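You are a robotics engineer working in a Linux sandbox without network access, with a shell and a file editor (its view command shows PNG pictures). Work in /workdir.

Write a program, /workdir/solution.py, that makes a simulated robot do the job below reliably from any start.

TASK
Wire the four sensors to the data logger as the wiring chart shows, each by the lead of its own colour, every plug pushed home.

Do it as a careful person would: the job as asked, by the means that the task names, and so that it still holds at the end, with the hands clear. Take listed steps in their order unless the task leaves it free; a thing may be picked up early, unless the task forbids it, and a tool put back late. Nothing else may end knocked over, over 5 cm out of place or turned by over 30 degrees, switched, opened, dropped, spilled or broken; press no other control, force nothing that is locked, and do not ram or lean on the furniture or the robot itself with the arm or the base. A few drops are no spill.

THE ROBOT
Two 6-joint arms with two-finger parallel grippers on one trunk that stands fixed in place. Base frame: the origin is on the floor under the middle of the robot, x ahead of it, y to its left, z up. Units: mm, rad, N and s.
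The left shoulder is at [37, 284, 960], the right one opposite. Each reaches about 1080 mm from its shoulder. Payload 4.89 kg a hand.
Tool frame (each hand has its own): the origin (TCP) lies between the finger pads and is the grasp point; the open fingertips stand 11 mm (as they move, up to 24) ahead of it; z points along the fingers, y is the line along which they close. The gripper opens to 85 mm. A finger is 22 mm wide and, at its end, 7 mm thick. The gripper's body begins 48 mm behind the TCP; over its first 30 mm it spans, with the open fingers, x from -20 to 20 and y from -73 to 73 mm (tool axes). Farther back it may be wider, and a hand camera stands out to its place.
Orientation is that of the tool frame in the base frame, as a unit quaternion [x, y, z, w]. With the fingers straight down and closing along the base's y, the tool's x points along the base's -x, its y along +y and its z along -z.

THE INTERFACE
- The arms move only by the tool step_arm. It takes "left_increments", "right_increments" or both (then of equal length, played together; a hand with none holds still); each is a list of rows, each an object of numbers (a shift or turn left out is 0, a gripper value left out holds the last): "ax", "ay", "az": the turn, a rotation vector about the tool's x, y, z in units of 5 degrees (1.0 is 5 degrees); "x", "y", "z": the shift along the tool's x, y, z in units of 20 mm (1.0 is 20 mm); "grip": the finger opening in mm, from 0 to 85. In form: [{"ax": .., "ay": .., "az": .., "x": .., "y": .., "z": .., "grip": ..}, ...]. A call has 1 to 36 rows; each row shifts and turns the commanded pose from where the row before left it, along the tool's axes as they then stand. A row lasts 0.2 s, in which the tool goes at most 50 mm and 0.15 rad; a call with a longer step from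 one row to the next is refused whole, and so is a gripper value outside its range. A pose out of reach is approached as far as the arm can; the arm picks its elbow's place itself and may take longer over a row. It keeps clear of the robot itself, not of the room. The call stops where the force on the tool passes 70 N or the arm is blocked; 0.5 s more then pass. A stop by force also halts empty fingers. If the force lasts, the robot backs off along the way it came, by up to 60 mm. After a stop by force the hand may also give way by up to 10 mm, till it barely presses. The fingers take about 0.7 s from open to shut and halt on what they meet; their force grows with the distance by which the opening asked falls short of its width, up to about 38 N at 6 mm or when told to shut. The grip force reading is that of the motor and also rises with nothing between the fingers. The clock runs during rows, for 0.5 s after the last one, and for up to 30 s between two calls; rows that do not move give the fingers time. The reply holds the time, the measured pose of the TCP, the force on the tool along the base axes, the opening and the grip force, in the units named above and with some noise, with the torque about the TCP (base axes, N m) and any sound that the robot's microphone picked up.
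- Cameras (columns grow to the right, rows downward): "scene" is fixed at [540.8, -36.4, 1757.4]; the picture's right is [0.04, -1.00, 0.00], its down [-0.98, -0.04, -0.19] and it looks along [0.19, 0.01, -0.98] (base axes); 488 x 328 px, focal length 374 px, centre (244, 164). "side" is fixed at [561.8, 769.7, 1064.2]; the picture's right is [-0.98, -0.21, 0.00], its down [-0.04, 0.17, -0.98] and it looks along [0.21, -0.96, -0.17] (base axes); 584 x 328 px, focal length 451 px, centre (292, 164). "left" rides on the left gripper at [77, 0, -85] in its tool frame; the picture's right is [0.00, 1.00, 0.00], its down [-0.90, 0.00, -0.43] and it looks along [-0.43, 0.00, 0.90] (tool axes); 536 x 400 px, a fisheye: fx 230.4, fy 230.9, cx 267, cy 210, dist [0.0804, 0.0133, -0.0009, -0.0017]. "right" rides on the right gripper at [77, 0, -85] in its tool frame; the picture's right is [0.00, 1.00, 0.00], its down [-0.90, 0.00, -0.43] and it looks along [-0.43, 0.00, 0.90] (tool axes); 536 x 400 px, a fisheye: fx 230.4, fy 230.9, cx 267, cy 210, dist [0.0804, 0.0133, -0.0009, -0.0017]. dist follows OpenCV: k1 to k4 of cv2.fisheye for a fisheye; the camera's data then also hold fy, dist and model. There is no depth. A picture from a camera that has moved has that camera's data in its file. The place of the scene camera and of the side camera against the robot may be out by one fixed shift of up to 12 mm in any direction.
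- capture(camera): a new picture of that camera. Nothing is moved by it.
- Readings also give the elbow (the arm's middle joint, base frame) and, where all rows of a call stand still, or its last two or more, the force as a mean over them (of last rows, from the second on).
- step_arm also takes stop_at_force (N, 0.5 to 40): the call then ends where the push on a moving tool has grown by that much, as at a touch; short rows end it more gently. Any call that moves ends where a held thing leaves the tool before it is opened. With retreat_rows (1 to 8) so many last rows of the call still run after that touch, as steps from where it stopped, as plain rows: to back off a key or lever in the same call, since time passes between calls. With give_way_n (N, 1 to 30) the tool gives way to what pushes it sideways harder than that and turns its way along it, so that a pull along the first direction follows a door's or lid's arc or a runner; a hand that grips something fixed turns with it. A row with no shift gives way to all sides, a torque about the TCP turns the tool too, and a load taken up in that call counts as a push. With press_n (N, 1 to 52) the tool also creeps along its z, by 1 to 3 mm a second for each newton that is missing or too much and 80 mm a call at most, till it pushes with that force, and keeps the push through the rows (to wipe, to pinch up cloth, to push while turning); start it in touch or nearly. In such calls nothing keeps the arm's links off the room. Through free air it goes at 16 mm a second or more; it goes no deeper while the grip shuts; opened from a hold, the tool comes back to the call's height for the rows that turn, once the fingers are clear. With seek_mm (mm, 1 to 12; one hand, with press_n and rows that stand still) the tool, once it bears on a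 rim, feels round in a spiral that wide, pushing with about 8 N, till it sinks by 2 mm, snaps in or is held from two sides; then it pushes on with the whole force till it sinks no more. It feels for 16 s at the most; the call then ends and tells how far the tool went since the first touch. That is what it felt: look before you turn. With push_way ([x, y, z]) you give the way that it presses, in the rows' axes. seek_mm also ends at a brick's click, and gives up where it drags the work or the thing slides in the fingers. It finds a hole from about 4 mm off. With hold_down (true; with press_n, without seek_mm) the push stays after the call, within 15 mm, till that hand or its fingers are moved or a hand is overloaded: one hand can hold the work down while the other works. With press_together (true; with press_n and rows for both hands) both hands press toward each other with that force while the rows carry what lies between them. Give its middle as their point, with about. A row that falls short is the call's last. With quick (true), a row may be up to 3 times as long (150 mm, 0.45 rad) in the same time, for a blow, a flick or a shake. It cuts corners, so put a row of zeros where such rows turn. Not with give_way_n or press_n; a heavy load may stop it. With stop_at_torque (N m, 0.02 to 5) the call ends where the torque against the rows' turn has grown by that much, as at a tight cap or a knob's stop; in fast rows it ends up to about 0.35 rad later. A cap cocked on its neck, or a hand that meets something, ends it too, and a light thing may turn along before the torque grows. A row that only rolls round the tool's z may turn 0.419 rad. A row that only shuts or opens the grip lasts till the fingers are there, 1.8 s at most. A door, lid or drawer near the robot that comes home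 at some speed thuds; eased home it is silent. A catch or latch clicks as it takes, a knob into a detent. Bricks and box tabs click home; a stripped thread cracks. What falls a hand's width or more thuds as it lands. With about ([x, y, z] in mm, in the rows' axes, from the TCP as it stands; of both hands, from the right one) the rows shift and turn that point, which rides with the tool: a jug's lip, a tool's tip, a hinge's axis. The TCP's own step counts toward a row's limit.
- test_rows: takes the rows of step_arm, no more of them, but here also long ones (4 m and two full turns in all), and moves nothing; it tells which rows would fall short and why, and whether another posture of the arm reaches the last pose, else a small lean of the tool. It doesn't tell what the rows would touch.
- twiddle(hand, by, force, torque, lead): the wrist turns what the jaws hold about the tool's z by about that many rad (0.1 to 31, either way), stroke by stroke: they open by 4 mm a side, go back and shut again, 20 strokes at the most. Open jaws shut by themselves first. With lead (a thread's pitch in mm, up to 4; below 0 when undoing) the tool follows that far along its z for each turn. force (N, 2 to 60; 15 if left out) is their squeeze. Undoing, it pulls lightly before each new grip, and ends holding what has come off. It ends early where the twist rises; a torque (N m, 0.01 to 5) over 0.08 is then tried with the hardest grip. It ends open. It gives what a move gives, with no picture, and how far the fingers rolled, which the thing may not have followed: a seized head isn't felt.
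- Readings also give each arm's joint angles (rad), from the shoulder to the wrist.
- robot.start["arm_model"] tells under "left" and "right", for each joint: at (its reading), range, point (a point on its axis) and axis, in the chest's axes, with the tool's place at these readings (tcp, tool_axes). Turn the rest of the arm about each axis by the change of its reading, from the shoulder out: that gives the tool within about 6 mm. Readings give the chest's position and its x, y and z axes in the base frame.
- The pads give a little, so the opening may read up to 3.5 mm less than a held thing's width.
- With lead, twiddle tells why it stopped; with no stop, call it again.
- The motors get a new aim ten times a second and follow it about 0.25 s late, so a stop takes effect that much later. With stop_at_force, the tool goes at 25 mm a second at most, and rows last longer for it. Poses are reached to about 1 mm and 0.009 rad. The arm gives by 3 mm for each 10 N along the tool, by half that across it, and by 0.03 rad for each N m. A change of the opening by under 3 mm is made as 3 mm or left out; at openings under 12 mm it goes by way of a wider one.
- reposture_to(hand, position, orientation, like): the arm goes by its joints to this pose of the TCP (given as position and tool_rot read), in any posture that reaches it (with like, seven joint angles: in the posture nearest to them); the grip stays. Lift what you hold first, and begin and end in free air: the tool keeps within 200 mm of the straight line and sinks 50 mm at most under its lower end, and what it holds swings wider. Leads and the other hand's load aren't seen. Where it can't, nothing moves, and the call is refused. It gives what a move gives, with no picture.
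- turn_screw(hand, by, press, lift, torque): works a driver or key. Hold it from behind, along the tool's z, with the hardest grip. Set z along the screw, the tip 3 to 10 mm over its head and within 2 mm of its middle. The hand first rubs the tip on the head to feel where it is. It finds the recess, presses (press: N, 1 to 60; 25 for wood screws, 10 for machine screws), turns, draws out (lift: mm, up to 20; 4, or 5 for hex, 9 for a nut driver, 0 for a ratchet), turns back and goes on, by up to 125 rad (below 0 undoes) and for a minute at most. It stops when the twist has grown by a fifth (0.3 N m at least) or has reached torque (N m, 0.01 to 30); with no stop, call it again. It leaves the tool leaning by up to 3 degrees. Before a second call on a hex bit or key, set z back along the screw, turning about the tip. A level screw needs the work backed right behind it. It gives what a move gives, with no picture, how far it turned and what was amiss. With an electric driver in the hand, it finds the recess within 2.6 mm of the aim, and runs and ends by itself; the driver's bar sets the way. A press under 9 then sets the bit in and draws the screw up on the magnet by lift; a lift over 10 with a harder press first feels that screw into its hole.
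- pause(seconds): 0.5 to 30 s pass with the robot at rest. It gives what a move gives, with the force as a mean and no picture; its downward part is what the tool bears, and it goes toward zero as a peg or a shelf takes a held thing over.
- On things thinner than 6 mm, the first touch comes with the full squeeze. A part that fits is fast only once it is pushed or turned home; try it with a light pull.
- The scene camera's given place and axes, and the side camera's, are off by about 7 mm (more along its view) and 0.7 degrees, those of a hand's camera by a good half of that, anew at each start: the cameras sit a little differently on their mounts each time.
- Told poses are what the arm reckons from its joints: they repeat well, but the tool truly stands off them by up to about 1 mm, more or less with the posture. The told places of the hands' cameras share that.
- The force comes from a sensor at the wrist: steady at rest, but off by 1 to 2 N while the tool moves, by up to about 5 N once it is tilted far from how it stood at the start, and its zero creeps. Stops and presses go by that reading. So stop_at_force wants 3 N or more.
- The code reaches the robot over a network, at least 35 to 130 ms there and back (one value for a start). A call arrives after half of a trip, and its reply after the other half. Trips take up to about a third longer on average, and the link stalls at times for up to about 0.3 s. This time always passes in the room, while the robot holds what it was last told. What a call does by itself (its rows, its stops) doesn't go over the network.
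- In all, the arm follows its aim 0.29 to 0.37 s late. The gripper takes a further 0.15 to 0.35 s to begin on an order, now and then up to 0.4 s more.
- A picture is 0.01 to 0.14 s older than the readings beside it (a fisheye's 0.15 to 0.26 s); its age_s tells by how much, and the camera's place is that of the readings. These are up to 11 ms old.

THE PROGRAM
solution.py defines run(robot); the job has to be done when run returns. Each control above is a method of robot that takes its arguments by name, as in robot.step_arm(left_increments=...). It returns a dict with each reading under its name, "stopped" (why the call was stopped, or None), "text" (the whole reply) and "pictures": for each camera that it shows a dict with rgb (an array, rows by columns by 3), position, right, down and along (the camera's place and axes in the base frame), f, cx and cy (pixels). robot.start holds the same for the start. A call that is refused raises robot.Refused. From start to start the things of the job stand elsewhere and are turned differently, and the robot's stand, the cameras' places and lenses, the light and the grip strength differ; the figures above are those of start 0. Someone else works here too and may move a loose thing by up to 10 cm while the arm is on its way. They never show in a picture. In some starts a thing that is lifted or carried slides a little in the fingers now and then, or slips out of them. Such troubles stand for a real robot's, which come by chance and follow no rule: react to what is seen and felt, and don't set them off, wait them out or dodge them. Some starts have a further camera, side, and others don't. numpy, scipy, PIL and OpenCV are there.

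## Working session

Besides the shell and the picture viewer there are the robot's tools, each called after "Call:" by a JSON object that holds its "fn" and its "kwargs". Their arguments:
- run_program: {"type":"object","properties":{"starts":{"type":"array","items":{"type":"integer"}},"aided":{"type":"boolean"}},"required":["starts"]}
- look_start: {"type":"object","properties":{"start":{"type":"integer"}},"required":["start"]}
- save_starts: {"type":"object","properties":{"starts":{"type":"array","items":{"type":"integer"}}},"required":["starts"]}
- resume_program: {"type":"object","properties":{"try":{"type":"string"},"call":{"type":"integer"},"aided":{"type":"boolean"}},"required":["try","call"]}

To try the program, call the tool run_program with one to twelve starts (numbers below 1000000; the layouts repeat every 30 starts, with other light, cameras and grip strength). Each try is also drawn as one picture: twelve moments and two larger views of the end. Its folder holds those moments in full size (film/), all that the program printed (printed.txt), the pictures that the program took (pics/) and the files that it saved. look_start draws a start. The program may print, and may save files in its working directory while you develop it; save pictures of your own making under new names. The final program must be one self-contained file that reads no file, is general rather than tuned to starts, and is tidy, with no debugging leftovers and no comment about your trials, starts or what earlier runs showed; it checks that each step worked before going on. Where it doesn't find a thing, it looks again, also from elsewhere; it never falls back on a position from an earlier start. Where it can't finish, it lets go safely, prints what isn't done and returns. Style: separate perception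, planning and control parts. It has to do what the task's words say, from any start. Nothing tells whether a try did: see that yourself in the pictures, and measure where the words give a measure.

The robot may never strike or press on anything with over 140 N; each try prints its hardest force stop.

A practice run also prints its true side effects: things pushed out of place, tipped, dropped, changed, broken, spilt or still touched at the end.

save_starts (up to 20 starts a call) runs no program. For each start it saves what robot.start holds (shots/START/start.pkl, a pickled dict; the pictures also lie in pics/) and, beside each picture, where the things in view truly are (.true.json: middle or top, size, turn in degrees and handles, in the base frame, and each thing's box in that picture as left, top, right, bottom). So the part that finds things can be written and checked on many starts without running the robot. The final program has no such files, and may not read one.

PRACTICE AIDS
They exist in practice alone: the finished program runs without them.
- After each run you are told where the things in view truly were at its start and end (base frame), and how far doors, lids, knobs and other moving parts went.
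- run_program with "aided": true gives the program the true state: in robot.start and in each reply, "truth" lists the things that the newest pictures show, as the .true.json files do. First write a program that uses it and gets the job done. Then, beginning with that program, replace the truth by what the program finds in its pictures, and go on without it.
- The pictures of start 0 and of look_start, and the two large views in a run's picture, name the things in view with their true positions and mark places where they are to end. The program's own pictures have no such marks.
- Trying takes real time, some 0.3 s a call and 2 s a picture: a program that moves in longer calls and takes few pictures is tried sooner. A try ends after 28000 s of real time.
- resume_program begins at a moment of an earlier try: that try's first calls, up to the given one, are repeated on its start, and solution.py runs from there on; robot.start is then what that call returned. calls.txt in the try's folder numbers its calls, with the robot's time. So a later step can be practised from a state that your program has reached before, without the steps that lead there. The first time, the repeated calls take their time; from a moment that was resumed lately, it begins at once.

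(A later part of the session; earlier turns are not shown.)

```bash
cd /workdir; cat src/00_head.py src/10_geometry.py src/20_view.py
```

```text
"""Wire four sensors to a data logger as its wiring chart shows.

The two hand cameras find the equipment, calibrate themselves on its sockets and
read the chart. Then the leads are wired one plug at a time: look, choose a
grasp, pick the plug up, push it home and check it. A plug that lies badly is
first moved to a better place, by its body or by its cord.

Parts: geometry, perception, planning, control, the job. Units are mm, N and
degrees.
"""
import itertools
from dataclasses import dataclass, replace
from functools import lru_cache

import cv2
import numpy as np
from scipy import ndimage, optimize, spatial
from scipy.spatial.transform import Rotation

HANDS = ("left", "right")
SIDE = {"left": 1.0, "right": -1.0}
COLOURS = ("red", "yellow", "green", "blue")
UP = np.array([0.0, 0.0, 1.0])

# The plug, along its axis from its middle toward the pin.
PLUG_REAR, BODY_REAR, BODY_FRONT, COLLAR_FRONT, PIN_TIP = -25.0, -15.0, 11.0, 15.0, 25.0
PLUG_RADIUS, RELIEF_RADII, COLLAR_RADII = 7.0, (2.8, 4.5), (6.7, 6.7)
CORD_RADIUS, CORD_LENGTH = 2.0, 400.0

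# The equipment.
CHANNELS, CHANNEL_PITCH, RING_RADIUS, SOCKET_HEIGHT = 6, 34.0, 8.75, 45.0


# =============================================================================
# Geometry
# =============================================================================

def unit(vector):
    return np.asarray(vector, float) / np.linalg.norm(vector)


def wrap(angle):
    return (angle + 180.0) % 360.0 - 180.0


def level(heading):
    """The level unit vector with this heading."""
    return np.array([np.cos(np.radians(heading)), np.sin(np.radians(heading)), 0.0])


def heading_of(vector):
    return float(np.degrees(np.arctan2(vector[1], vector[0])))


def tool_axes(heading, pitch, roll=0.0):
    """Axes of a tool that points down, with its camera behind it as seen along the heading.

    The pitch leans the fingertips forward and the roll leans them to the left.
    """
    turn = Rotation.from_euler("ZXY", [heading, roll, -pitch], degrees=True)
    return turn.as_matrix() @ np.diag([-1.0, 1.0, -1.0])


def tool_angles(axes):
    """Heading, pitch and roll of a tool."""
    heading, roll, back = Rotation.from_matrix(axes @ np.diag([-1.0, 1.0, -1.0])).as_euler("ZXY", degrees=True)
    return np.array([heading, -back, roll])


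@dataclass(frozen=True)
class Pose:
    position: np.ndarray
    axes: np.ndarray

    def to_base(self, points):
        return self.position + np.asarray(points, float) @ self.axes.T

    def to_local(self, points):
        return (np.asarray(points, float) - self.position) @ self.axes

    def shifted(self, shift):
        return Pose(self.position + shift, self.axes)


@dataclass(frozen=True)
class Grid:
    """Square cells on a plane: rows run along `down`, columns along `right`."""
    corner: np.ndarray
    down: np.ndarray
    right: np.ndarray
    shape: tuple
    cell: float

    @staticmethod
    def around(middle, down, right, height, width, cell):
        shape = (2 * int(height / cell / 2) + 1, 2 * int(width / cell / 2) + 1)
        corner = middle - cell * (shape[0] // 2 * down + shape[1] // 2 * right)
        return Grid(corner, down, right, shape, cell)

    def point(self, row, column):
        return self.corner + self.cell * (np.multiply.outer(row, self.down) + np.multiply.outer(column, self.right))

    def points(self):
        return self.point(*np.indices(self.shape))

    def index(self, points):
        offset = (np.asarray(points, float) - self.corner) / self.cell
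        return offset @ self.down, offset @ self.right

    def lookup(self, layer, points, outside=0.0):
        return ndimage.map_coordinates(layer, self.index(points), order=1, cval=outside)


def disc(diameter):
    size = 2 * int(diameter / 2) + 1
    return cv2.getStructuringElement(cv2.MORPH_ELLIPSE, (size, size))


def box_corners(xs, ys, zs):
    return np.array(list(itertools.product(xs, ys, zs)), float)


def fingertip(opening):
    """How far the fingertips stand ahead of the TCP: they swing on links of 57 mm."""
    return np.sqrt(57.0 ** 2 - (opening / 2 - 6.0) ** 2) - 33.0


def finger_parts(opening):
    """The corners of convex pieces that make up the fingers, in the tool frame: pads first."""
    inner, tip = opening / 2, fingertip(opening)
    crank = np.arctan2(inner - 4.9, tip + 32.0) - 0.718
    knuckle_y, knuckle_z = 30.6 + 31.8 * np.cos(crank + 0.13), -83.5 - 31.8 * np.sin(crank + 0.13)
    joint = box_corners((-14, 14), (inner + 8, inner + 32), (tip - 51,))
    pad = box_corners((-11, 11), (inner, inner + 7), (tip - 38, tip))
    back = np.vstack([box_corners((-8, 8), (inner + 5, inner + 7), (tip - 2,)),
                      box_corners((-8, 8), (inner + 5, inner + 14), (tip - 18, tip - 34))])
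    shank = np.vstack([box_corners((-14, 14), (inner + 2, inner + 16), (tip - 36,)), joint])
    outer = np.vstack([joint, box_corners((-14, 14), (knuckle_y - 12, knuckle_y + 7), (knuckle_z,))])
    link = np.vstack([box_corners((-20, 20), (inner + 1, inner + 14), (tip - 40,)),
                      box_corners((-20, 20), (5, 20), (-78,))])
    return [part * (1, side, 1) for part in (pad, back, shank, outer, link) for side in (1, -1)]


PALM = [box_corners((-20, 20), (-30, 30), (-78, -48)), box_corners((-52, 32), (-38, 38), (-140, -78))]
CAMERA_AND_WRIST = [box_corners((62, 102), (-16, 16), (-116, -80)), box_corners((-42, 42), (-42, 42), (-290, -140))]


def box_distance(points, low, high):
    """The distance of points from an upright box, negative inside it."""
    beyond = np.maximum(np.asarray(low) - points, points - np.asarray(high))
    return np.linalg.norm(np.maximum(beyond, 0.0), axis=-1) + np.minimum(beyond.max(axis=-1), 0.0)


def segment_distance(points, start, end):
    share = np.clip((points - start) @ (end - start) / ((end - start) @ (end - start)), 0.0, 1.0)
    return np.linalg.norm(points - start - np.multiply.outer(share, end - start), axis=-1)


# =============================================================================
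# Perception: pictures
# =============================================================================

LENS_PLACE = np.array([77.0, 0.0, -85.0])
FIELD_OF_VIEW = np.radians(60.0)


class View:
    """A picture from a hand camera, with the pose of the hand at that moment."""

    def __init__(self, picture, tool, opening, mount_error):
        self.tool, self.opening = tool, opening
        self.focal = np.array([picture["f"], picture.get("fy", picture["f"])], float)
        self.centre = np.array([picture["cx"], picture["cy"]], float)
        self.distortion = np.asarray(picture.get("dist", np.zeros(4)), float)
        self.told = Pose(np.asarray(picture["position"], float),
                         np.column_stack([picture["right"], picture["down"], picture["along"]]).astype(float))
        self.camera = self.corrected(mount_error)
        self.clear = self._clear_pixels(picture["rgb"].shape[:2])
        self.image = self._balanced(picture["rgb"].astype(np.float32))
        self.tints = tints(self.image)
        self.backdrop = dict.fromkeys(COLOURS, np.zeros(self.clear.shape, np.uint8))

    def corrected(self, mount_error):
        """The camera's pose, given its shift (mm) and turn (rad) from the told one."""
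        return Pose(self.told.to_base(mount_error[:3]),
                    self.told.axes @ Rotation.from_rotvec(mount_error[3:]).as_matrix())

    def _bend(self, angle):
        return angle * np.polyval([*self.distortion[::-1], 1.0], angle ** 2)

    def project(self, points, camera=None):
        local = (camera or self.camera).to_local(points)
        radius = np.hypot(local[..., 0], local[..., 1]) + 1e-9
        angle = np.minimum(np.arctan2(radius, local[..., 2]), np.pi / 2)
        return self.centre + self.focal * local[..., :2] * (self._bend(angle) / radius)[..., None]

    def rays(self, pixels):
        flat = (np.asarray(pixels, float) - self.centre) / self.focal
        bent = np.linalg.norm(flat, axis=-1, keepdims=True) + 1e-9
        angles = np.linspace(0.0, np.pi / 2, 500)
        angle = np.interp(bent, self._bend(angles), angles)
        return np.concatenate([flat * np.sin(angle) / bent, np.cos(angle)], axis=-1) @ self.camera.axes.T

    def sample(self, layer, points):
        """The values of a picture-sized layer where a two-dimensional array of points shows."""
        return cv2.remap(layer, self.project(points).astype(np.float32), None, cv2.INTER_LINEAR)

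    def sees(self, points):
        return self.sample(self.clear, np.atleast_2d(points).reshape(1, -1, 3)).reshape(np.shape(points)[:-1]) > 0.5

    def _clear_pixels(self, shape):
        """1 where the lens shows the room, 0 outside its circle and on the gripper."""
        clear = np.zeros(shape, np.uint8)
        cv2.circle(clear, tuple(int(c) for c in self.centre), int(self.focal[0] * self._bend(FIELD_OF_VIEW)), 1, -1)
        for part in finger_parts(self.opening) + PALM:
            edges = np.vstack([part, (part[:, None] + part[None]).reshape(-1, 3) / 2])
            outline = cv2.convexHull(np.rint(self.project(self.tool.to_base(edges))).astype(np.int32))
            cv2.fillConvexPoly(clear, outline, 0)
        return cv2.erode(clear, disc(3)).astype(np.float32)

    def _balanced(self, rgb):
        """The picture scaled so that its light grey surfaces are white, that is 1."""
        pixels = rgb[self.clear > 0]
        top, low = pixels.max(axis=1), pixels.min(axis=1)
        plain = top - low < 0.25 * top
        light = plain & (low >= np.percentile(low[plain], 65))
        return rgb / np.median(pixels[light], axis=0)


def tints(image):
    """How strongly each pixel shows each of the four colours: 0 for not at all, 1 for fully."""
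    r, g, b = np.moveaxis(image, -1, 0)
    excess = np.stack([(r - np.maximum(g, b)) / 0.55, (np.minimum(r, g) - b) / 0.50,
                       (g - np.maximum(r, b)) / 0.38, (b - np.maximum(r, g)) / 0.42])
    excess = np.where(excess >= excess.max(axis=0), excess, 0.0) / (image.max(axis=-1) + 0.15)
    return dict(zip(COLOURS, np.clip(excess, 0.0, 1.0).astype(np.float32)))
```

```bash
cd /workdir; cat src/45_leads.py src/50_space.py
```

```text
# =============================================================================
# Perception: plugs and cords
# =============================================================================

@dataclass(frozen=True)
class Plug:
    colour: str
    middle: np.ndarray
    axis: np.ndarray

    def at(self, along):
        return self.middle + np.multiply.outer(along, self.axis)

    def in_base(self, pose):
        return Plug(self.colour, pose.to_base(self.middle), pose.axes @ self.axis)

    def in_local(self, pose):
        return Plug(self.colour, pose.to_local(self.middle), self.axis @ pose.axes)


def plug_patterns(headings):
    """Weights on cells of 1 mm that answer to a plug's colour and to its dark strain relief."""
    down, right = np.mgrid[-38:39, -38:39]
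    for heading in np.radians(headings):
        along = -down * np.cos(heading) - right * np.sin(heading)
        aside = np.abs(down * np.sin(heading) - right * np.cos(heading))

        def zone(first, last, inner, outer):
            cells = (along >= first) & (along <= last) & (aside >= inner) & (aside <= outer)
            return cells / cells.sum()

        colour = (zone(BODY_REAR + 2, BODY_FRONT - 2, 0, 5.5) - 0.7 * zone(BODY_REAR, BODY_FRONT, 9.5, 13)
                  - 0.4 * zone(BODY_FRONT + 5, PIN_TIP + 4, 0, 7) - 0.4 * zone(PLUG_REAR, BODY_REAR - 5, 0, 7)
                  + 0.3 * zone(-37, PLUG_REAR - 3, 0, 2))
        yield colour, 0.6 * zone(PLUG_REAR + 1, BODY_REAR - 3, 0, 2.5)


def plug_candidates(view, frame, region, colours):
    """The plugs that seem to lie on the bench within a grid, as (score, plug)."""
    points = region.points() + PLUG_RADIUS * UP
    near = np.linalg.norm((points - view.camera.position)[..., :2], axis=2) < 300.0
    usable = view.sample(view.clear, points) * near * (frame.to_local(points)[..., 0] < 0)
    dark = usable * np.clip(1.6 - 2.6 * view.sample(view.image, points).max(axis=2), 0, 1).astype(np.float32)
    headings = np.arange(0.0, 360.0, 7.5)
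    patterns = np.array(list(plug_patterns(headings)), np.float32)
    found = []
    for colour in colours:
        tint = (usable * np.clip(view.sample(view.tints[colour], points) / 0.55, 0, 1)).astype(np.float32)
        bulk = cv2.blur(tint, (9, 9))
        bulk[(bulk < 0.78) | (cv2.blur(tint, (41, 41)) > 0.6)] = 0
        layers = np.pad(np.stack([tint, dark * (1 - tint)]), ((0, 0), (60, 60), (60, 60)))
        labels, _ = ndimage.label(bulk)
        for rows, columns in ndimage.find_objects(labels):
            if max(rows.stop - rows.start, columns.stop - columns.start) > 90:
                continue
            patch = layers[:, rows.start + 18:rows.stop + 102, columns.start + 18:columns.stop + 102]
            scores = np.array([sum(cv2.matchTemplate(layer, weights, cv2.TM_CCORR)
                                   for layer, weights in zip(patch, pattern)) for pattern in patterns])
            while scores.max() > 0.85:
                turn, row, column = np.unravel_index(np.argmax(scores), scores.shape)
                middle = region.point(rows.start + row - 4, columns.start + column - 4) + PLUG_RADIUS * UP
                found.append((scores.max(), Plug(colour, middle, frame.axes @ level(headings[turn]))))
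                scores[:, max(row - 12, 0):row + 13, max(column - 12, 0):column + 13] = 0
    return found


def depth_inside(view, plug, ends, radii, pixels):
    """How many pixels inside the outline of a stretch of the plug each pixel lies."""
    aside = unit(np.cross(plug.axis, view.camera.position - plug.middle))
    angles = np.linspace(0, 2 * np.pi, 20, endpoint=False)
    ring = np.outer(np.cos(angles), aside) + np.outer(np.sin(angles), np.cross(plug.axis, aside))
    rims = view.project(np.vstack([plug.at(end) + radius * ring for end, radius in zip(ends, radii)]))
    outline = rims[cv2.convexHull(rims.astype(np.float32), returnPoints=False)[:, 0]]
    edges = np.roll(outline, -1, axis=0) - outline
    inward = edges[:, ::-1] * (-1, 1) / (np.linalg.norm(edges, axis=1, keepdims=True) + 1e-9)
    return (pixels @ inward.T - (outline * inward).sum(axis=1)).min(axis=1)


def body_cover(view, plug, pixels):
    """The share of each pixel that the plug's coloured body would fill."""
    depth = depth_inside(view, plug, (BODY_REAR, BODY_FRONT), (PLUG_RADIUS, PLUG_RADIUS), pixels)
    lens = (view.camera.position - plug.middle) @ plug.axis
    if lens < BODY_REAR:
        depth = np.minimum(depth, -depth_inside(view, plug, (PLUG_REAR, BODY_REAR), RELIEF_RADII, pixels))
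    elif lens > BODY_FRONT:
        depth = np.minimum(depth, -depth_inside(view, plug, (BODY_FRONT, COLLAR_FRONT), COLLAR_RADII, pixels))
    return 0.5 + 0.5 * np.tanh(depth / 1.2)


def body_evidence(view, plug, margin):
    """The pixels in and around the plug's body that nothing hides, and how much of its colour they show."""
    corners = view.project(plug.middle + box_corners(*[(-22, 22)] * 3))
    low = np.maximum(corners.min(axis=0), 0).astype(int)
    high = np.minimum(corners.max(axis=0), view.clear.shape[::-1]).astype(int)
    pixels = np.mgrid[low[0]:max(low[0], high[0]), low[1]:max(low[1], high[1])].reshape(2, -1).T
    scale = view.focal[0] / np.linalg.norm(plug.middle - view.camera.position)
    depth = depth_inside(view, plug, (BODY_REAR, BODY_FRONT), (PLUG_RADIUS, PLUG_RADIUS), pixels) / scale
    at = tuple(pixels.T[::-1])
    foreign = np.max([view.tints[colour][at] for colour in COLOURS if colour != plug.colour], axis=0) > 0.3
    keep = (depth > -margin) & (view.clear[at] > 0) & ~foreign & (view.backdrop[plug.colour][at] == 0)
    tint, core = view.tints[plug.colour][at], depth > 2.0
    if not core.any() or keep[core].mean() < 0.4 or np.percentile(tint[core & keep], 70) < 0.3:
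        return None
    return pixels[keep], np.clip(tint[keep] / np.percentile(tint[core & keep], 70) * 1.4 - 0.2, 0, 1)


def fit_plug(views, guess, spread=(8.0, 8.0, 2.0, 20.0, 6.0)):
    """The plug whose body best matches the views, and the share of the body that fails to match.

    `spread` tells how far the guess may be off along, aside and up (mm) and in heading and tilt.
    """
    aside = unit(np.cross(UP, guess.axis))
    axes = np.array([guess.axis, aside, np.cross(guess.axis, aside)])

    def moved(values):
        change = values * spread
        return Plug(guess.colour, guess.middle + change[:3] @ axes, unit([1.0, *np.radians(change[3:])] @ axes))

    values = np.zeros(5)
    for margin in (6.0, 3.0):
        evidence = [(view, found) for view in views if (found := body_evidence(view, moved(values), margin))]
        if not evidence:
            return guess, 1.0

        def misfits(trial):
            plug = moved(trial)
            return np.concatenate([body_cover(view, plug, pixels) - seen for view, (pixels, seen) in evidence]
                                  + [trial])

        values = optimize.least_squares(misfits, values, ftol=1e-3, xtol=1e-3, max_nfev=20).x
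    plug = moved(values)
    covers = [(body_cover(view, plug, pixels) > 0.5, seen > 0.5) for view, (pixels, seen) in evidence]
    return plug, max((cover != seen).sum() / max(cover.sum(), 1) for cover, seen in covers)


def find_plugs(views, frame, region, colours=COLOURS):
    """The plugs that lie on the bench within a grid, the surest first."""
    candidates = [found for view in views for found in plug_candidates(view, frame, region, colours)]
    plugs = []

    def known(plug):
        return any(np.linalg.norm(plug.at(-2.0) - other.at(-2.0)) < 11.0 for other in plugs)

    for _, guess in sorted(candidates, key=lambda found: -found[0]):
        if not known(guess):
            near = sorted((view for view in views if view.sees(guess.middle)),
                          key=lambda view: np.linalg.norm(view.camera.position - guess.middle))
            plug, mismatch = fit_plug(near[:3], guess)
            if mismatch < 0.42 and not known(plug) and frame.to_local(plug.middle)[0] < 2.0 - PLUG_RADIUS:
                plugs.append(plug)
    return plugs


def outline_mask(view, shapes, grow):
    """1 on the pixels that show these convex shapes, each given by its points."""
    mask = np.zeros(view.clear.shape, np.uint8)
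    for points in shapes:
        cv2.fillConvexPoly(mask, cv2.convexHull(np.rint(view.project(points)).astype(np.int32)), 1)
    return cv2.dilate(mask, disc(2 * grow + 1))


def plug_body(plug):
    aside = unit(np.cross(UP, plug.axis))
    angles = np.linspace(0, 2 * np.pi, 12, endpoint=False)
    ring = np.outer(np.cos(angles), aside) + np.outer(np.sin(angles), np.cross(plug.axis, aside))
    return np.vstack([plug.at(end) + (PLUG_RADIUS + 1.0) * ring for end in (BODY_REAR - 1.0, COLLAR_FRONT)])


def find_cords(views, region, plugs):
    """For each colour, the points on and over the bench where its cord is.

    A point counts where two views show colour that nothing else explains and no view shows bare bench.
    """
    shown, bare = [], []
    for view in views:
        tinted = np.dstack([view.tints[colour] > 0.28 for colour in COLOURS]).astype(np.uint8)
        known = np.dstack([outline_mask(view, [plug_body(plug) for plug in plugs if plug.colour == colour], 2)
                           | view.backdrop[colour] for colour in COLOURS])
        on_light = cv2.blur(view.image.min(axis=2), (15, 15)) > 0.38
        hidden = np.maximum(outline_mask(view, map(plug_body, plugs), 0), view.clear == 0)
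        shown.append((tinted * (1 - known) * (view.clear * on_light)[..., None]).astype(np.float32))
        bare.append(((1 - cv2.dilate(tinted, disc(3))) * (1 - hidden)[..., None]).astype(np.float32))

    cords = {colour: [] for colour in COLOURS}
    for height in np.arange(CORD_RADIUS, SOCKET_HEIGHT + 10.0, 3.0):
        points = region.points() + height * UP
        votes, vetoes, watchers = 0, 0, 0
        for view, colours, blank in zip(views, shown, bare):
            near = (np.linalg.norm(points - view.camera.position, axis=2) < 420.0)[..., None]
            votes += near & (view.sample(colours, points) > 0.5)
            vetoes += near & (view.sample(blank, points) > 0.7)
            watchers += near & (view.sample(view.clear, points) > 0.5)[..., None]
        lying = height == CORD_RADIUS
        found = (vetoes == 0) & (votes >= (np.clip(watchers, 1, 2) if lying else 2))
        for k, colour in enumerate(COLOURS):
            cords[colour].append(points[found[..., k]])
            for view, colours in zip(views, shown if lying else []):
                pixels = np.clip(np.rint(view.project(cords[colour][0])).astype(int), 0, np.array(view.clear.shape[::-1]) - 1)
                explained = np.zeros(view.clear.shape, np.uint8)
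                explained[pixels[:, 1], pixels[:, 0]] = 1
                colours[..., k] *= 1 - cv2.dilate(explained, disc(7))
    return {colour: np.vstack(points) for colour, points in cords.items()}


def plug_gap(views, colour, socket, inward):
    """How far a plug in this socket stands short of home, by its dark strain relief; None if there is none."""
    gaps = np.arange(-4.0, 12.0, 0.5)
    home = Plug(colour, socket - COLLAR_FRONT * inward, inward)
    scores = []
    for view in views:
        if np.linalg.norm(home.middle - view.camera.position) > 320 or not view.sees(home.at([-40.0, 0.0])).all():
            continue
        around = view.project(home.at(-18.0) + box_corners(*[(-22, 22)] * 3))
        low, high = np.maximum(around.min(axis=0), 0).astype(int), around.max(axis=0).astype(int)
        pixels = np.mgrid[low[0]:min(high[0], view.clear.shape[1]), low[1]:min(high[1], view.clear.shape[0])]
        pixels = pixels.reshape(2, -1).T
        tint = np.clip(view.tints[colour][tuple(pixels.T[::-1])] / 0.55, 0, 1)
        dark = np.clip(1.6 - 2.6 * view.image[tuple(pixels.T[::-1])].max(axis=1), 0, 1) * (1 - tint)
        row = []
        for gap in gaps:
            plug = replace(home, middle=home.at(-gap))
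            body = body_cover(view, plug, pixels)
            relief = np.minimum(depth_inside(view, plug, (PLUG_REAR, BODY_REAR), RELIEF_RADII, pixels),
                                -depth_inside(view, plug, (PLUG_REAR - 8, PLUG_REAR), (CORD_RADIUS,) * 2, pixels))
            relief = 0.5 + 0.5 * np.tanh(relief / 0.8)
            row.append(np.average(tint, weights=body) * np.average(dark, weights=relief))
        scores.append(row)
    if not scores:
        return np.nan
    score = np.mean(scores, axis=0)
    return gaps[np.argmax(score)] if score.max() > 0.2 else None


# =============================================================================
# Planning: reach and room
# =============================================================================

SHOULDER_AXIS = np.array([60.0, 420.0, 960.0])
ARM_SPAN, WRIST_ASIDE, WRIST_LINK, HAND_LENGTH = 805.0, 134.0, 100.0, 242.0
MOST_TWIST, MOST_HEADING = 165.0, 135.0


def spare_reach(hand, pose):
    """By how many mm the arm could stretch beyond this pose; negative if it can't take it."""
    wrist = pose.to_base([0.0, 0.0, -HAND_LENGTH]) - SHOULDER_AXIS * (1.0, SIDE[hand], 1.0)
    azimuth = heading_of(wrist) + SIDE[hand] * np.degrees(np.arcsin(WRIST_ASIDE / np.hypot(*wrist[:2])))
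    sideways = level(azimuth + 90.0)
    link = unit(np.cross(pose.axes[:, 2], sideways))
    if -link @ pose.axes[:, 0] < np.cos(np.radians(MOST_TWIST)):
        return -1.0
    return ARM_SPAN - np.linalg.norm(wrist + SIDE[hand] * WRIST_ASIDE * sideways - WRIST_LINK * link)


@lru_cache(maxsize=None)
def hand_points(opening):
    """Points along the edges of the hand, in the tool frame."""
    points = []
    for part in finger_parts(opening) + PALM + CAMERA_AND_WRIST:
        spacing = 5.0 if part[:, 2].max() > -60 else 14.0
        faces = part[spatial.ConvexHull(part).simplices]
        for start, end in zip(faces.reshape(-1, 3), np.roll(faces, 1, axis=1).reshape(-1, 3)):
            points.append(np.linspace(start, end, int(np.linalg.norm(end - start) / spacing) + 2))
    return np.unique(np.round(np.vstack(points), 1), axis=0)


@dataclass
class Rig:
    """The equipment: its frame on the bench, its sockets and those of them that hold a plug."""
    frame: Pose
    sockets: dict
    filled: dict

    @property
    def inward(self):
        return self.frame.axes[:, 0]

    def plug_in(self, name, colour, gap=0.0):
        return Plug(colour, self.sockets[name] - (COLLAR_FRONT + gap) * self.inward, self.inward)

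    def sensor_box(self, colour):
        place = self.frame.to_local(self.sockets[colour])[1]
        return np.array([0.0, place - 31.0, 0.0]), np.array([65.0, place + 31.0, 76.0])

    def boxes(self):
        """The logger, the chart behind it, and the sensors with what stands on them."""
        sensors = [self.sensor_box(colour) for colour in COLOURS]
        towers = [(low + (12.0, 5.0, 0.0), high + (0.0, -5.0, 130.0)) for low, high in sensors]
        return [((0, -108, 0), (90, 108, 110)), ((110, -600, 0), (500, 600, 280))] + sensors + towers

    def room(self, pose, opening, but=None):
        """The least distance of the hand from the equipment and from the plugs in it, but for one socket's."""
        points = pose.to_base(hand_points(round(opening)))
        local = self.frame.to_local(points)
        near = local[:, 0] > -70.0
        distances = [np.array([30.0]), local[hand_points(round(opening))[:, 2] < -40.0, 2] - 14.0]
        distances += [box_distance(local[near], *box) for box in self.boxes()]
        distances += [segment_distance(points[near], *self.plug_in(name, colour).at([PLUG_REAR + 5, BODY_FRONT]))
                      - PLUG_RADIUS for name, colour in self.filled.items() if name != but]
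        return np.concatenate(distances).min()


def poses_between(start, goal, step):
    """Poses along a straight line, turned through heading, pitch and roll so that the wrist never winds up."""
    first, last = tool_angles(start.axes), tool_angles(goal.axes)
    count = int(max(1, np.ceil(np.linalg.norm(goal.position - start.position) / step),
                    np.ceil(np.abs(last - first).sum() / min(7.5, step / 2.5 + 1.0))))
    return [Pose(start.position + share * (goal.position - start.position), tool_axes(*(first + share * (last - first))))
            for share in np.arange(1, count + 1) / count]


def plan_route(rig, hand, start, goal, opening, height):
    """Waypoints that cross at `height` over the bench and clear of the equipment: the best of a few ways."""
    def drawn_back(pose, distance):
        depth, _, above = rig.frame.to_local(pose.position)
        return pose.shifted(min(0.0, -distance - depth) * rig.inward + max(0.0, height - above) * UP)

    def margin(route):
        poses = [pose for a, b in zip([start] + route, route) for pose in poses_between(a, b, 25.0)]
        return min(min(rig.room(pose, opening) - room_wanted, spare_reach(hand, pose) + 5.0) for pose in poses)

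    room_wanted = min(12.0, rig.room(start, opening) - 1.0, rig.room(goal, opening) - 1.0)
    routes = []
    for distance in (0.0, 60.0, 100.0, 150.0, 200.0):
        routes.append([drawn_back(start, distance), drawn_back(goal, distance), goal])
        if margin(routes[-1]) >= 0.0:
            return routes[-1]
    return max(routes, key=margin)


def lens_pose(frame, lens, heading, pitch, roll=0.0):
    """The pose of a hand whose camera is at a place in the bench frame."""
    axes = frame.axes @ tool_axes(heading, pitch, roll)
    return Pose(frame.to_base(lens) - axes @ LENS_PLACE, axes)
```

```bash
cd /workdir; cat src/60_actions.py src/70_arms.py
```

```text
# =============================================================================
# Planning: what to do with which plug
# =============================================================================

PAD_HALF, FINGER_THICKNESS = 11.0, 7.0
HOVER, RELEASE_OPENING, READY_GAP, READY_RISE = 45.0, 22.0, 75.0, 25.0
ON_BODY, ON_NECK = 0.0, -37.0
PITCHES = (10.0, 15.0, 20.0, 25.0, 30.0, 35.0)
TURNS_AND_OPENINGS = ((0.0, 20.0), (0.0, 27.0), (12.0, 25.0), (-12.0, 25.0), (24.0, 31.0), (-24.0, 31.0))
CLEAN = 3.0


@dataclass
class Scene:
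    """What lies loose on the bench."""
    plugs: list
    cords: dict

    def plugs_of(self, colour):
        return [plug for plug in self.plugs if plug.colour == colour]


@dataclass(frozen=True)
class Grasp:
    """How a hand takes a lying plug: `turn` is its heading against the plug's, `along` the place of its pads."""
    hand: str
    pitch: float
    roll: float
    turn: float
    opening: float
    along: float = ON_BODY

    def pose(self, plug, bench):
        """The open hand round the plug, with its lowest corner on the bench."""
        heading, roll = heading_of(plug.axis) + self.turn, np.radians(self.roll)
        axes, centre = tool_axes(heading, self.pitch, self.roll), plug.at(self.along)
        depth = (centre[2] - bench - (self.opening / 2 + FINGER_THICKNESS) * abs(np.sin(roll))) / np.cos(roll)
        edge = (centre - PAD_HALF * np.cos(np.radians(self.pitch)) * level(heading)
                + depth * (np.sin(roll) * level(heading + 90.0) - np.cos(roll) * UP))
        return Pose(edge - axes @ [PAD_HALF, 0.0, fingertip(self.opening)], axes)

    def holds(self, plug, pose):
        """The plug in the tool frame once the pads, shut at this pose, have turned it straight."""
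        centre, axis = pose.to_local(plug.at(self.along)) * (1, 0, 1), unit(plug.axis @ pose.axes * (1, 0, 1))
        return Plug(plug.colour, centre - self.along * axis, axis)


@dataclass(frozen=True)
class Action:
    """Wire a plug into a socket, or move or slide it to a better place; the target is the socket's name or a Plug."""
    kind: str
    plug: Plug
    grasp: Grasp
    target: object


def holding_pose(held, goal, roll=0.0):
    """The pose of a hand that holds a plug so as to bring it to the goal, rolled about the plug."""
    pitch = np.degrees(np.arctan2(held.axis[2], -held.axis[0]))
    heading = heading_of(goal.axis)
    if abs(pitch) > 90.0:
        pitch, heading = wrap(pitch + 180.0), heading + 180.0
    axes = tool_axes(heading, pitch, roll)
    return Pose(goal.middle - axes @ held.middle, axes)


def backed_off(pose, distance):
    return pose.shifted(-distance * pose.axes[:, 2])


def plan_insertion(rig, hand, held, name):
    """The cost of pushing a held plug into a socket and the pose at its end, or None."""
    best = None
    for roll in (0.0, 8.0, -8.0, 16.0, -16.0, 24.0, -24.0, 32.0, -32.0):
        cost = abs(roll) / 12.0
        if best is not None and cost >= best[0]:
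            break
        pose = holding_pose(held, rig.plug_in(name, held.colour), roll)
        spare = min(spare_reach(hand, pose.shifted(5.0 * rig.inward)), spare_reach(hand, backed_off(pose, HOVER)))
        room = min(rig.room(backed_off(pose, back), RELEASE_OPENING, but=name) for back in (0, 15)) if spare > 0 else 0
        cost += max(0.0, 30.0 - spare) / 20.0 + max(0.0, 6.0 - room) / 3.0
        if room > 2.0 and (best is None or cost < best[0]):
            best = (cost, pose)
    return best


class Planner:
    """Chooses the next action from one look at the bench."""

    def __init__(self, rig, scene, chance):
        self.rig, self.scene, self.chance = rig, scene, chance
        self.bench = rig.frame.position[2]
        self.insertions = {}

    def next_lead(self, open_sockets):
        """A lead that is half wired, else the one whose cord will hang farthest from the other plugs."""
        def merit(colour):
            if len(open_sockets[colour]) == 1:
                return np.inf
            sockets = np.array([self.rig.sockets[name] for name in open_sockets[colour]])
            hanging = sockets - (CORD_LENGTH - np.linalg.norm(sockets[0] - sockets[1])) / 4 * self.rig.inward
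            return min((np.linalg.norm((hanging - plug.middle)[:, :2], axis=1).min()
                        for plug in self.scene.plugs if plug.colour != colour), default=0.0)

        return sorted((colour for colour in open_sockets if self.scene.plugs_of(colour)), key=merit, reverse=True)

    def plan(self, colour, sockets, may_wire):
        """The best action on a lead: wiring a plug if that can be done cleanly, else making that possible."""
        plugs = self.scene.plugs_of(colour)[:len(sockets)]
        options = [self._wire(plug, name, plugs) for plug in plugs for name in sockets if may_wire]
        if not any(options):
            options = [option for plug in plugs for option in (self._move(plug, sockets), self._slide(plug))]
        return min(filter(None, options), key=lambda option: option[0], default=(None, None))[1]

    def _clutter(self, plug):
        """Points, with their radii, of the cords and the other plugs around a plug."""
        along = np.arange(PLUG_REAR + 2, PIN_TIP, 3.0)
        radii = np.where((along > BODY_REAR + 4) & (along < COLLAR_FRONT - 4), PLUG_RADIUS, 3.5)
        others = [other for other in self.scene.plugs if other is not plug]
        cords = np.vstack([points[segment_distance(points, *plug.at([-65.0, 0.0])) > 8.0]
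                           if colour == plug.colour else points for colour, points in self.scene.cords.items()])
        return (cords[np.linalg.norm(cords - plug.middle, axis=1) < 90.0],
                np.reshape([other.at(along) for other in others], (-1, 3)), np.tile(radii, len(others)))

    def _grasps(self, plug, grasps):
        """Those of the grasps that can be made, as (cost, grasp), the cheapest first."""
        cords, others, radii = self._clutter(plug)
        rated = []
        for grasp in grasps:
            pose = grasp.pose(plug, self.bench)
            spare = min(spare_reach(grasp.hand, pose), spare_reach(grasp.hand, backed_off(pose, HOVER)))
            if spare < 0 or abs(wrap(heading_of(plug.axis) + grasp.turn)) > MOST_HEADING:
                continue
            width = grasp.opening / 2 + FINGER_THICKNESS
            swept = ((-PAD_HALF, -width, -60.0), (PAD_HALF, width, fingertip(grasp.opening)))
            to_cords = box_distance(pose.to_local(cords), *swept)
            to_plugs = (box_distance(pose.to_local(others), *swept) - radii).min(initial=10.0)
            cost = (min(0.5 * (to_cords < -0.5).sum(), 6.0) + min(0.04 * (to_cords < 3.0).sum(), 0.6)
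                    + 0.3 * max(0.0, 3.0 - to_plugs) + (4.0 if to_plugs < -2.0 else 0.0)
                    + abs(grasp.pitch - 20.0) / 25.0 + abs(grasp.roll) / 7.0 + abs((grasp.turn + 90) % 180 - 90) / 24.0
                    + (0.3 if grasp.opening < 24.0 else 0.0) + (1.5 if grasp.along == ON_NECK else 0.0)
                    + max(0.0, 25.0 - spare) / 30.0 + self.chance())
            rated.append((cost, grasp, pose))
        for cost, grasp, pose in sorted(rated, key=lambda entry: entry[0]):
            if min(self.rig.room(backed_off(pose, back), grasp.opening) for back in (0.0, 20.0, HOVER)) > 2.0:
                yield cost, grasp

    def _insertion(self, hand, pitch, name):
        """The cost of putting a plug, taken at this pitch, into a socket; None if that can't be done."""
        if (hand, pitch, name) not in self.insertions:
            lying = Plug("", PLUG_RADIUS * UP, AHEAD)
            grasp = Grasp(hand, pitch, 0.0, 0.0, RELEASE_OPENING)
            found = plan_insertion(self.rig, hand, grasp.holds(lying, grasp.pose(lying, 0.0)), name)
            self.insertions[hand, pitch, name] = found and found[0]
        return self.insertions[hand, pitch, name]

    def _wire(self, plug, name, lead):
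        grasps = [Grasp(hand, pitch, roll, turn, opening) for hand in HANDS for pitch in PITCHES
                  if self._insertion(hand, pitch, name) is not None
                  for roll in (0.0, 6.0, -6.0) for turn, opening in TURNS_AND_OPENINGS]
        best = None
        for cost, grasp in self._grasps(plug, grasps):
            if cost > (CLEAN if best is None else min(CLEAN, best[0])):
                break
            cost += self._insertion(grasp.hand, grasp.pitch, name)
            if best is None or cost < best[0]:
                best = (cost, grasp)
        if best is None:
            return None
        cost = best[0] - self.rig.frame.to_local(plug.middle)[0] / 60.0
        for twin in lead:
            if twin is not plug:
                cost += abs(np.linalg.norm(twin.middle - self.rig.sockets[name]) - 170.0) / 40.0
        return cost, Action("wire", plug, best[1], name)

    def _spots(self, plug):
        """Places where the plug could be laid, as (cost, plug there), the cheapest first."""
        anchors = [self.rig.sockets[name] - 40.0 * self.rig.inward
                   for name, colour in self.rig.filled.items() if colour == plug.colour]
        tail = anchors[0] - 100.0 * self.rig.inward if anchors else plug.at(-150.0)
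        others = np.reshape([other.at([-20.0, 0.0, 20.0]) for other in self.scene.plugs if other is not plug], (-1, 3))
        cords = {colour: points[::3] for colour, points in self.scene.cords.items()}
        spots = []
        for depth, across, heading in itertools.product((-175, -150, -125, -100, -75), range(-240, 241, 30),
                                                        range(-90, 91, 30)):
            spot = Plug(plug.colour, self.rig.frame.to_base([depth, across, PLUG_RADIUS]),
                        self.rig.frame.axes @ level(heading))
            way = np.linalg.norm(spot.middle - plug.middle)
            if way < 40.0 or any(np.linalg.norm(spot.at(PLUG_REAR) - a) > 0.8 * CORD_LENGTH for a in anchors):
                continue
            stretch = spot.at([-25.0, 15.0])
            crowd = sum((0.3 if colour == plug.colour else 1.0) * (segment_distance(points, *stretch) < 26.0).sum()
                        for colour, points in cords.items())
            bend = abs(wrap(heading_of(spot.axis) - heading_of(spot.middle - tail)))
            cost = (min(crowd / 4.0, 5.0) + 3.0 * (segment_distance(others, *stretch) < 36.0).any() + way / 150.0
                    + (bend / 70.0) ** 2 + abs(heading) / 150.0 + abs(depth + 115.0) / 100.0 + self.chance())
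            spots.append((cost, spot))
        return sorted(spots, key=lambda entry: entry[0])

    def _move(self, plug, sockets):
        grasps = [Grasp(hand, pitch, roll, way + turn, opening, along)
                  for hand in HANDS for pitch in (10.0, 20.0, 30.0) for way in (0.0, 180.0)
                  for turn, opening in TURNS_AND_OPENINGS
                  for along, roll in ((ON_BODY, 0.0), (ON_BODY, 9.0), (ON_BODY, -9.0), (ON_NECK, 0.0))]
        spots = [(cost, spot) for cost, spot in self._spots(plug) if any(
            spare_reach(hand, backed_off(Grasp(hand, pitch, 0.0, 0.0, 27.0).pose(spot, self.bench), HOVER)) > 25.0
            for hand in HANDS for pitch in PITCHES[1:-1:2] for name in sockets
            if self._insertion(hand, pitch, name) is not None)]
        best, tried = None, set()
        for cost, grasp in self._grasps(plug, grasps):
            family = (grasp.hand, grasp.pitch, abs(grasp.turn) > 90.0)
            if best is not None and cost + spots[0][0] >= best[0]:
                break
            if family in tried:
                continue
            tried.add(family)
            held = grasp.holds(plug, grasp.pose(plug, self.bench))
            for extra, spot in spots:
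                pose = holding_pose(held, spot)
                if (abs(tool_angles(pose.axes)[0]) <= MOST_HEADING and spare_reach(grasp.hand, pose.shifted(70 * UP)) > 5
                        and spare_reach(grasp.hand, pose) > 5 and self.rig.room(pose, RELEASE_OPENING) > 8.0):
                    if best is None or cost + extra < best[0]:
                        best = (cost + extra, Action("move", plug, grasp, spot))
                    break
        return best

    def _slide(self, plug):
        """Draw a plug away from the front faces between the fingers of a hand that leans away from them."""
        depth = self.rig.frame.to_local(plug.middle)[0]
        if depth < -55.0:
            return None
        goal = replace(plug, middle=plug.middle + (-75.0 - depth) * self.rig.inward)
        grasps = [Grasp(hand, pitch, roll * np.sign(level(heading_of(plug.axis) + way + 90) @ self.rig.inward),
                        way + turn, opening)
                  for hand in HANDS for pitch in (8.0, 16.0, 24.0) for way in (0.0, 180.0)
                  for roll in (14.0, 18.0, 22.0, 26.0, 30.0, 34.0) for turn, opening in TURNS_AND_OPENINGS[:4]]
        return next(((cost, Action("slide", plug, grasp, goal)) for cost, grasp in self._grasps(plug, grasps)), None)


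# =============================================================================
# Control: the arms
# =============================================================================

ROW_SHIFT, ROW_TURN, MOST_ROWS = 20.0, 5.0, 36
WIDE_OPEN = 85.0


def row_between(start, goal):
    shift = start.to_local(goal.position) / ROW_SHIFT
    turn = Rotation.from_matrix(start.axes.T @ goal.axes).as_rotvec(degrees=True) / ROW_TURN
    return dict(zip(("x", "y", "z", "ax", "ay", "az"), map(float, [*shift, *turn])))


class Arms:
    """Moves the hands, keeps the latest readings and takes pictures."""

    def __init__(self, robot):
        self.robot = robot
        self.reading = dict(robot.start)
        self.mounts = {hand: np.zeros(6) for hand in HANDS}
        self.sounds = []

    def pose(self, hand):
        return Pose(np.array(self.reading[f"{hand}_position"], float),
                    Rotation.from_quat(self.reading[f"{hand}_tool_rot"]).as_matrix())

    def opening(self, hand):
        return float(self.reading[f"{hand}_opening"])

    def heard(self, sound):
        return any(sound in line for line in self.sounds)

    def step(self, rows, **options):
        """Play the rows of one or both hands; tells why the robot stopped early, if it did."""
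        self.reading.update(self.robot.step_arm(**{f"{hand}_increments": r for hand, r in rows.items()}, **options))
        self.sounds += [line for line in self.reading["text"].splitlines() if line.startswith("heard")]
        return self.reading["stopped"]

    def follow(self, routes, step=40.0, grip=None, settle=2, **options):
        """Take one or both hands through their waypoints, `step` mm a row, and let them settle."""
        rows = {}
        for hand, route in routes.items():
            poses = [self.pose(hand)]
            for waypoint in route:
                poses += poses_between(poses[-1], waypoint, step)
            rows[hand] = [row_between(a, b) for a, b in zip(poses, poses[1:])]
            if grip is not None:
                rows[hand][0]["grip"] = float(grip)
        count = max(map(len, rows.values())) + settle
        rows = {hand: r + [{}] * (count - len(r)) for hand, r in rows.items()}
        for first in range(0, count, MOST_ROWS):
            stopped = self.step({hand: r[first:first + MOST_ROWS] for hand, r in rows.items()}, **options)
            if stopped:
                return stopped
        return None

    def go(self, hand, *route, **options):
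        return self.follow({hand: route}, **options)

    def place_exactly(self, hand, goal, tolerance=0.45):
        for _ in range(3):
            if np.linalg.norm(self.pose(hand).position - goal.position) < tolerance:
                break
            self.go(hand, goal, step=10.0, settle=1)

    def grip(self, hand, opening):
        self.step({hand: [{"grip": float(opening)}, {}]})
        return self.opening(hand)

    def look(self, hand):
        reply = self.robot.capture(camera=hand)
        return View(reply["pictures"][hand], self.pose(hand), self.opening(hand), self.mounts[hand])
```

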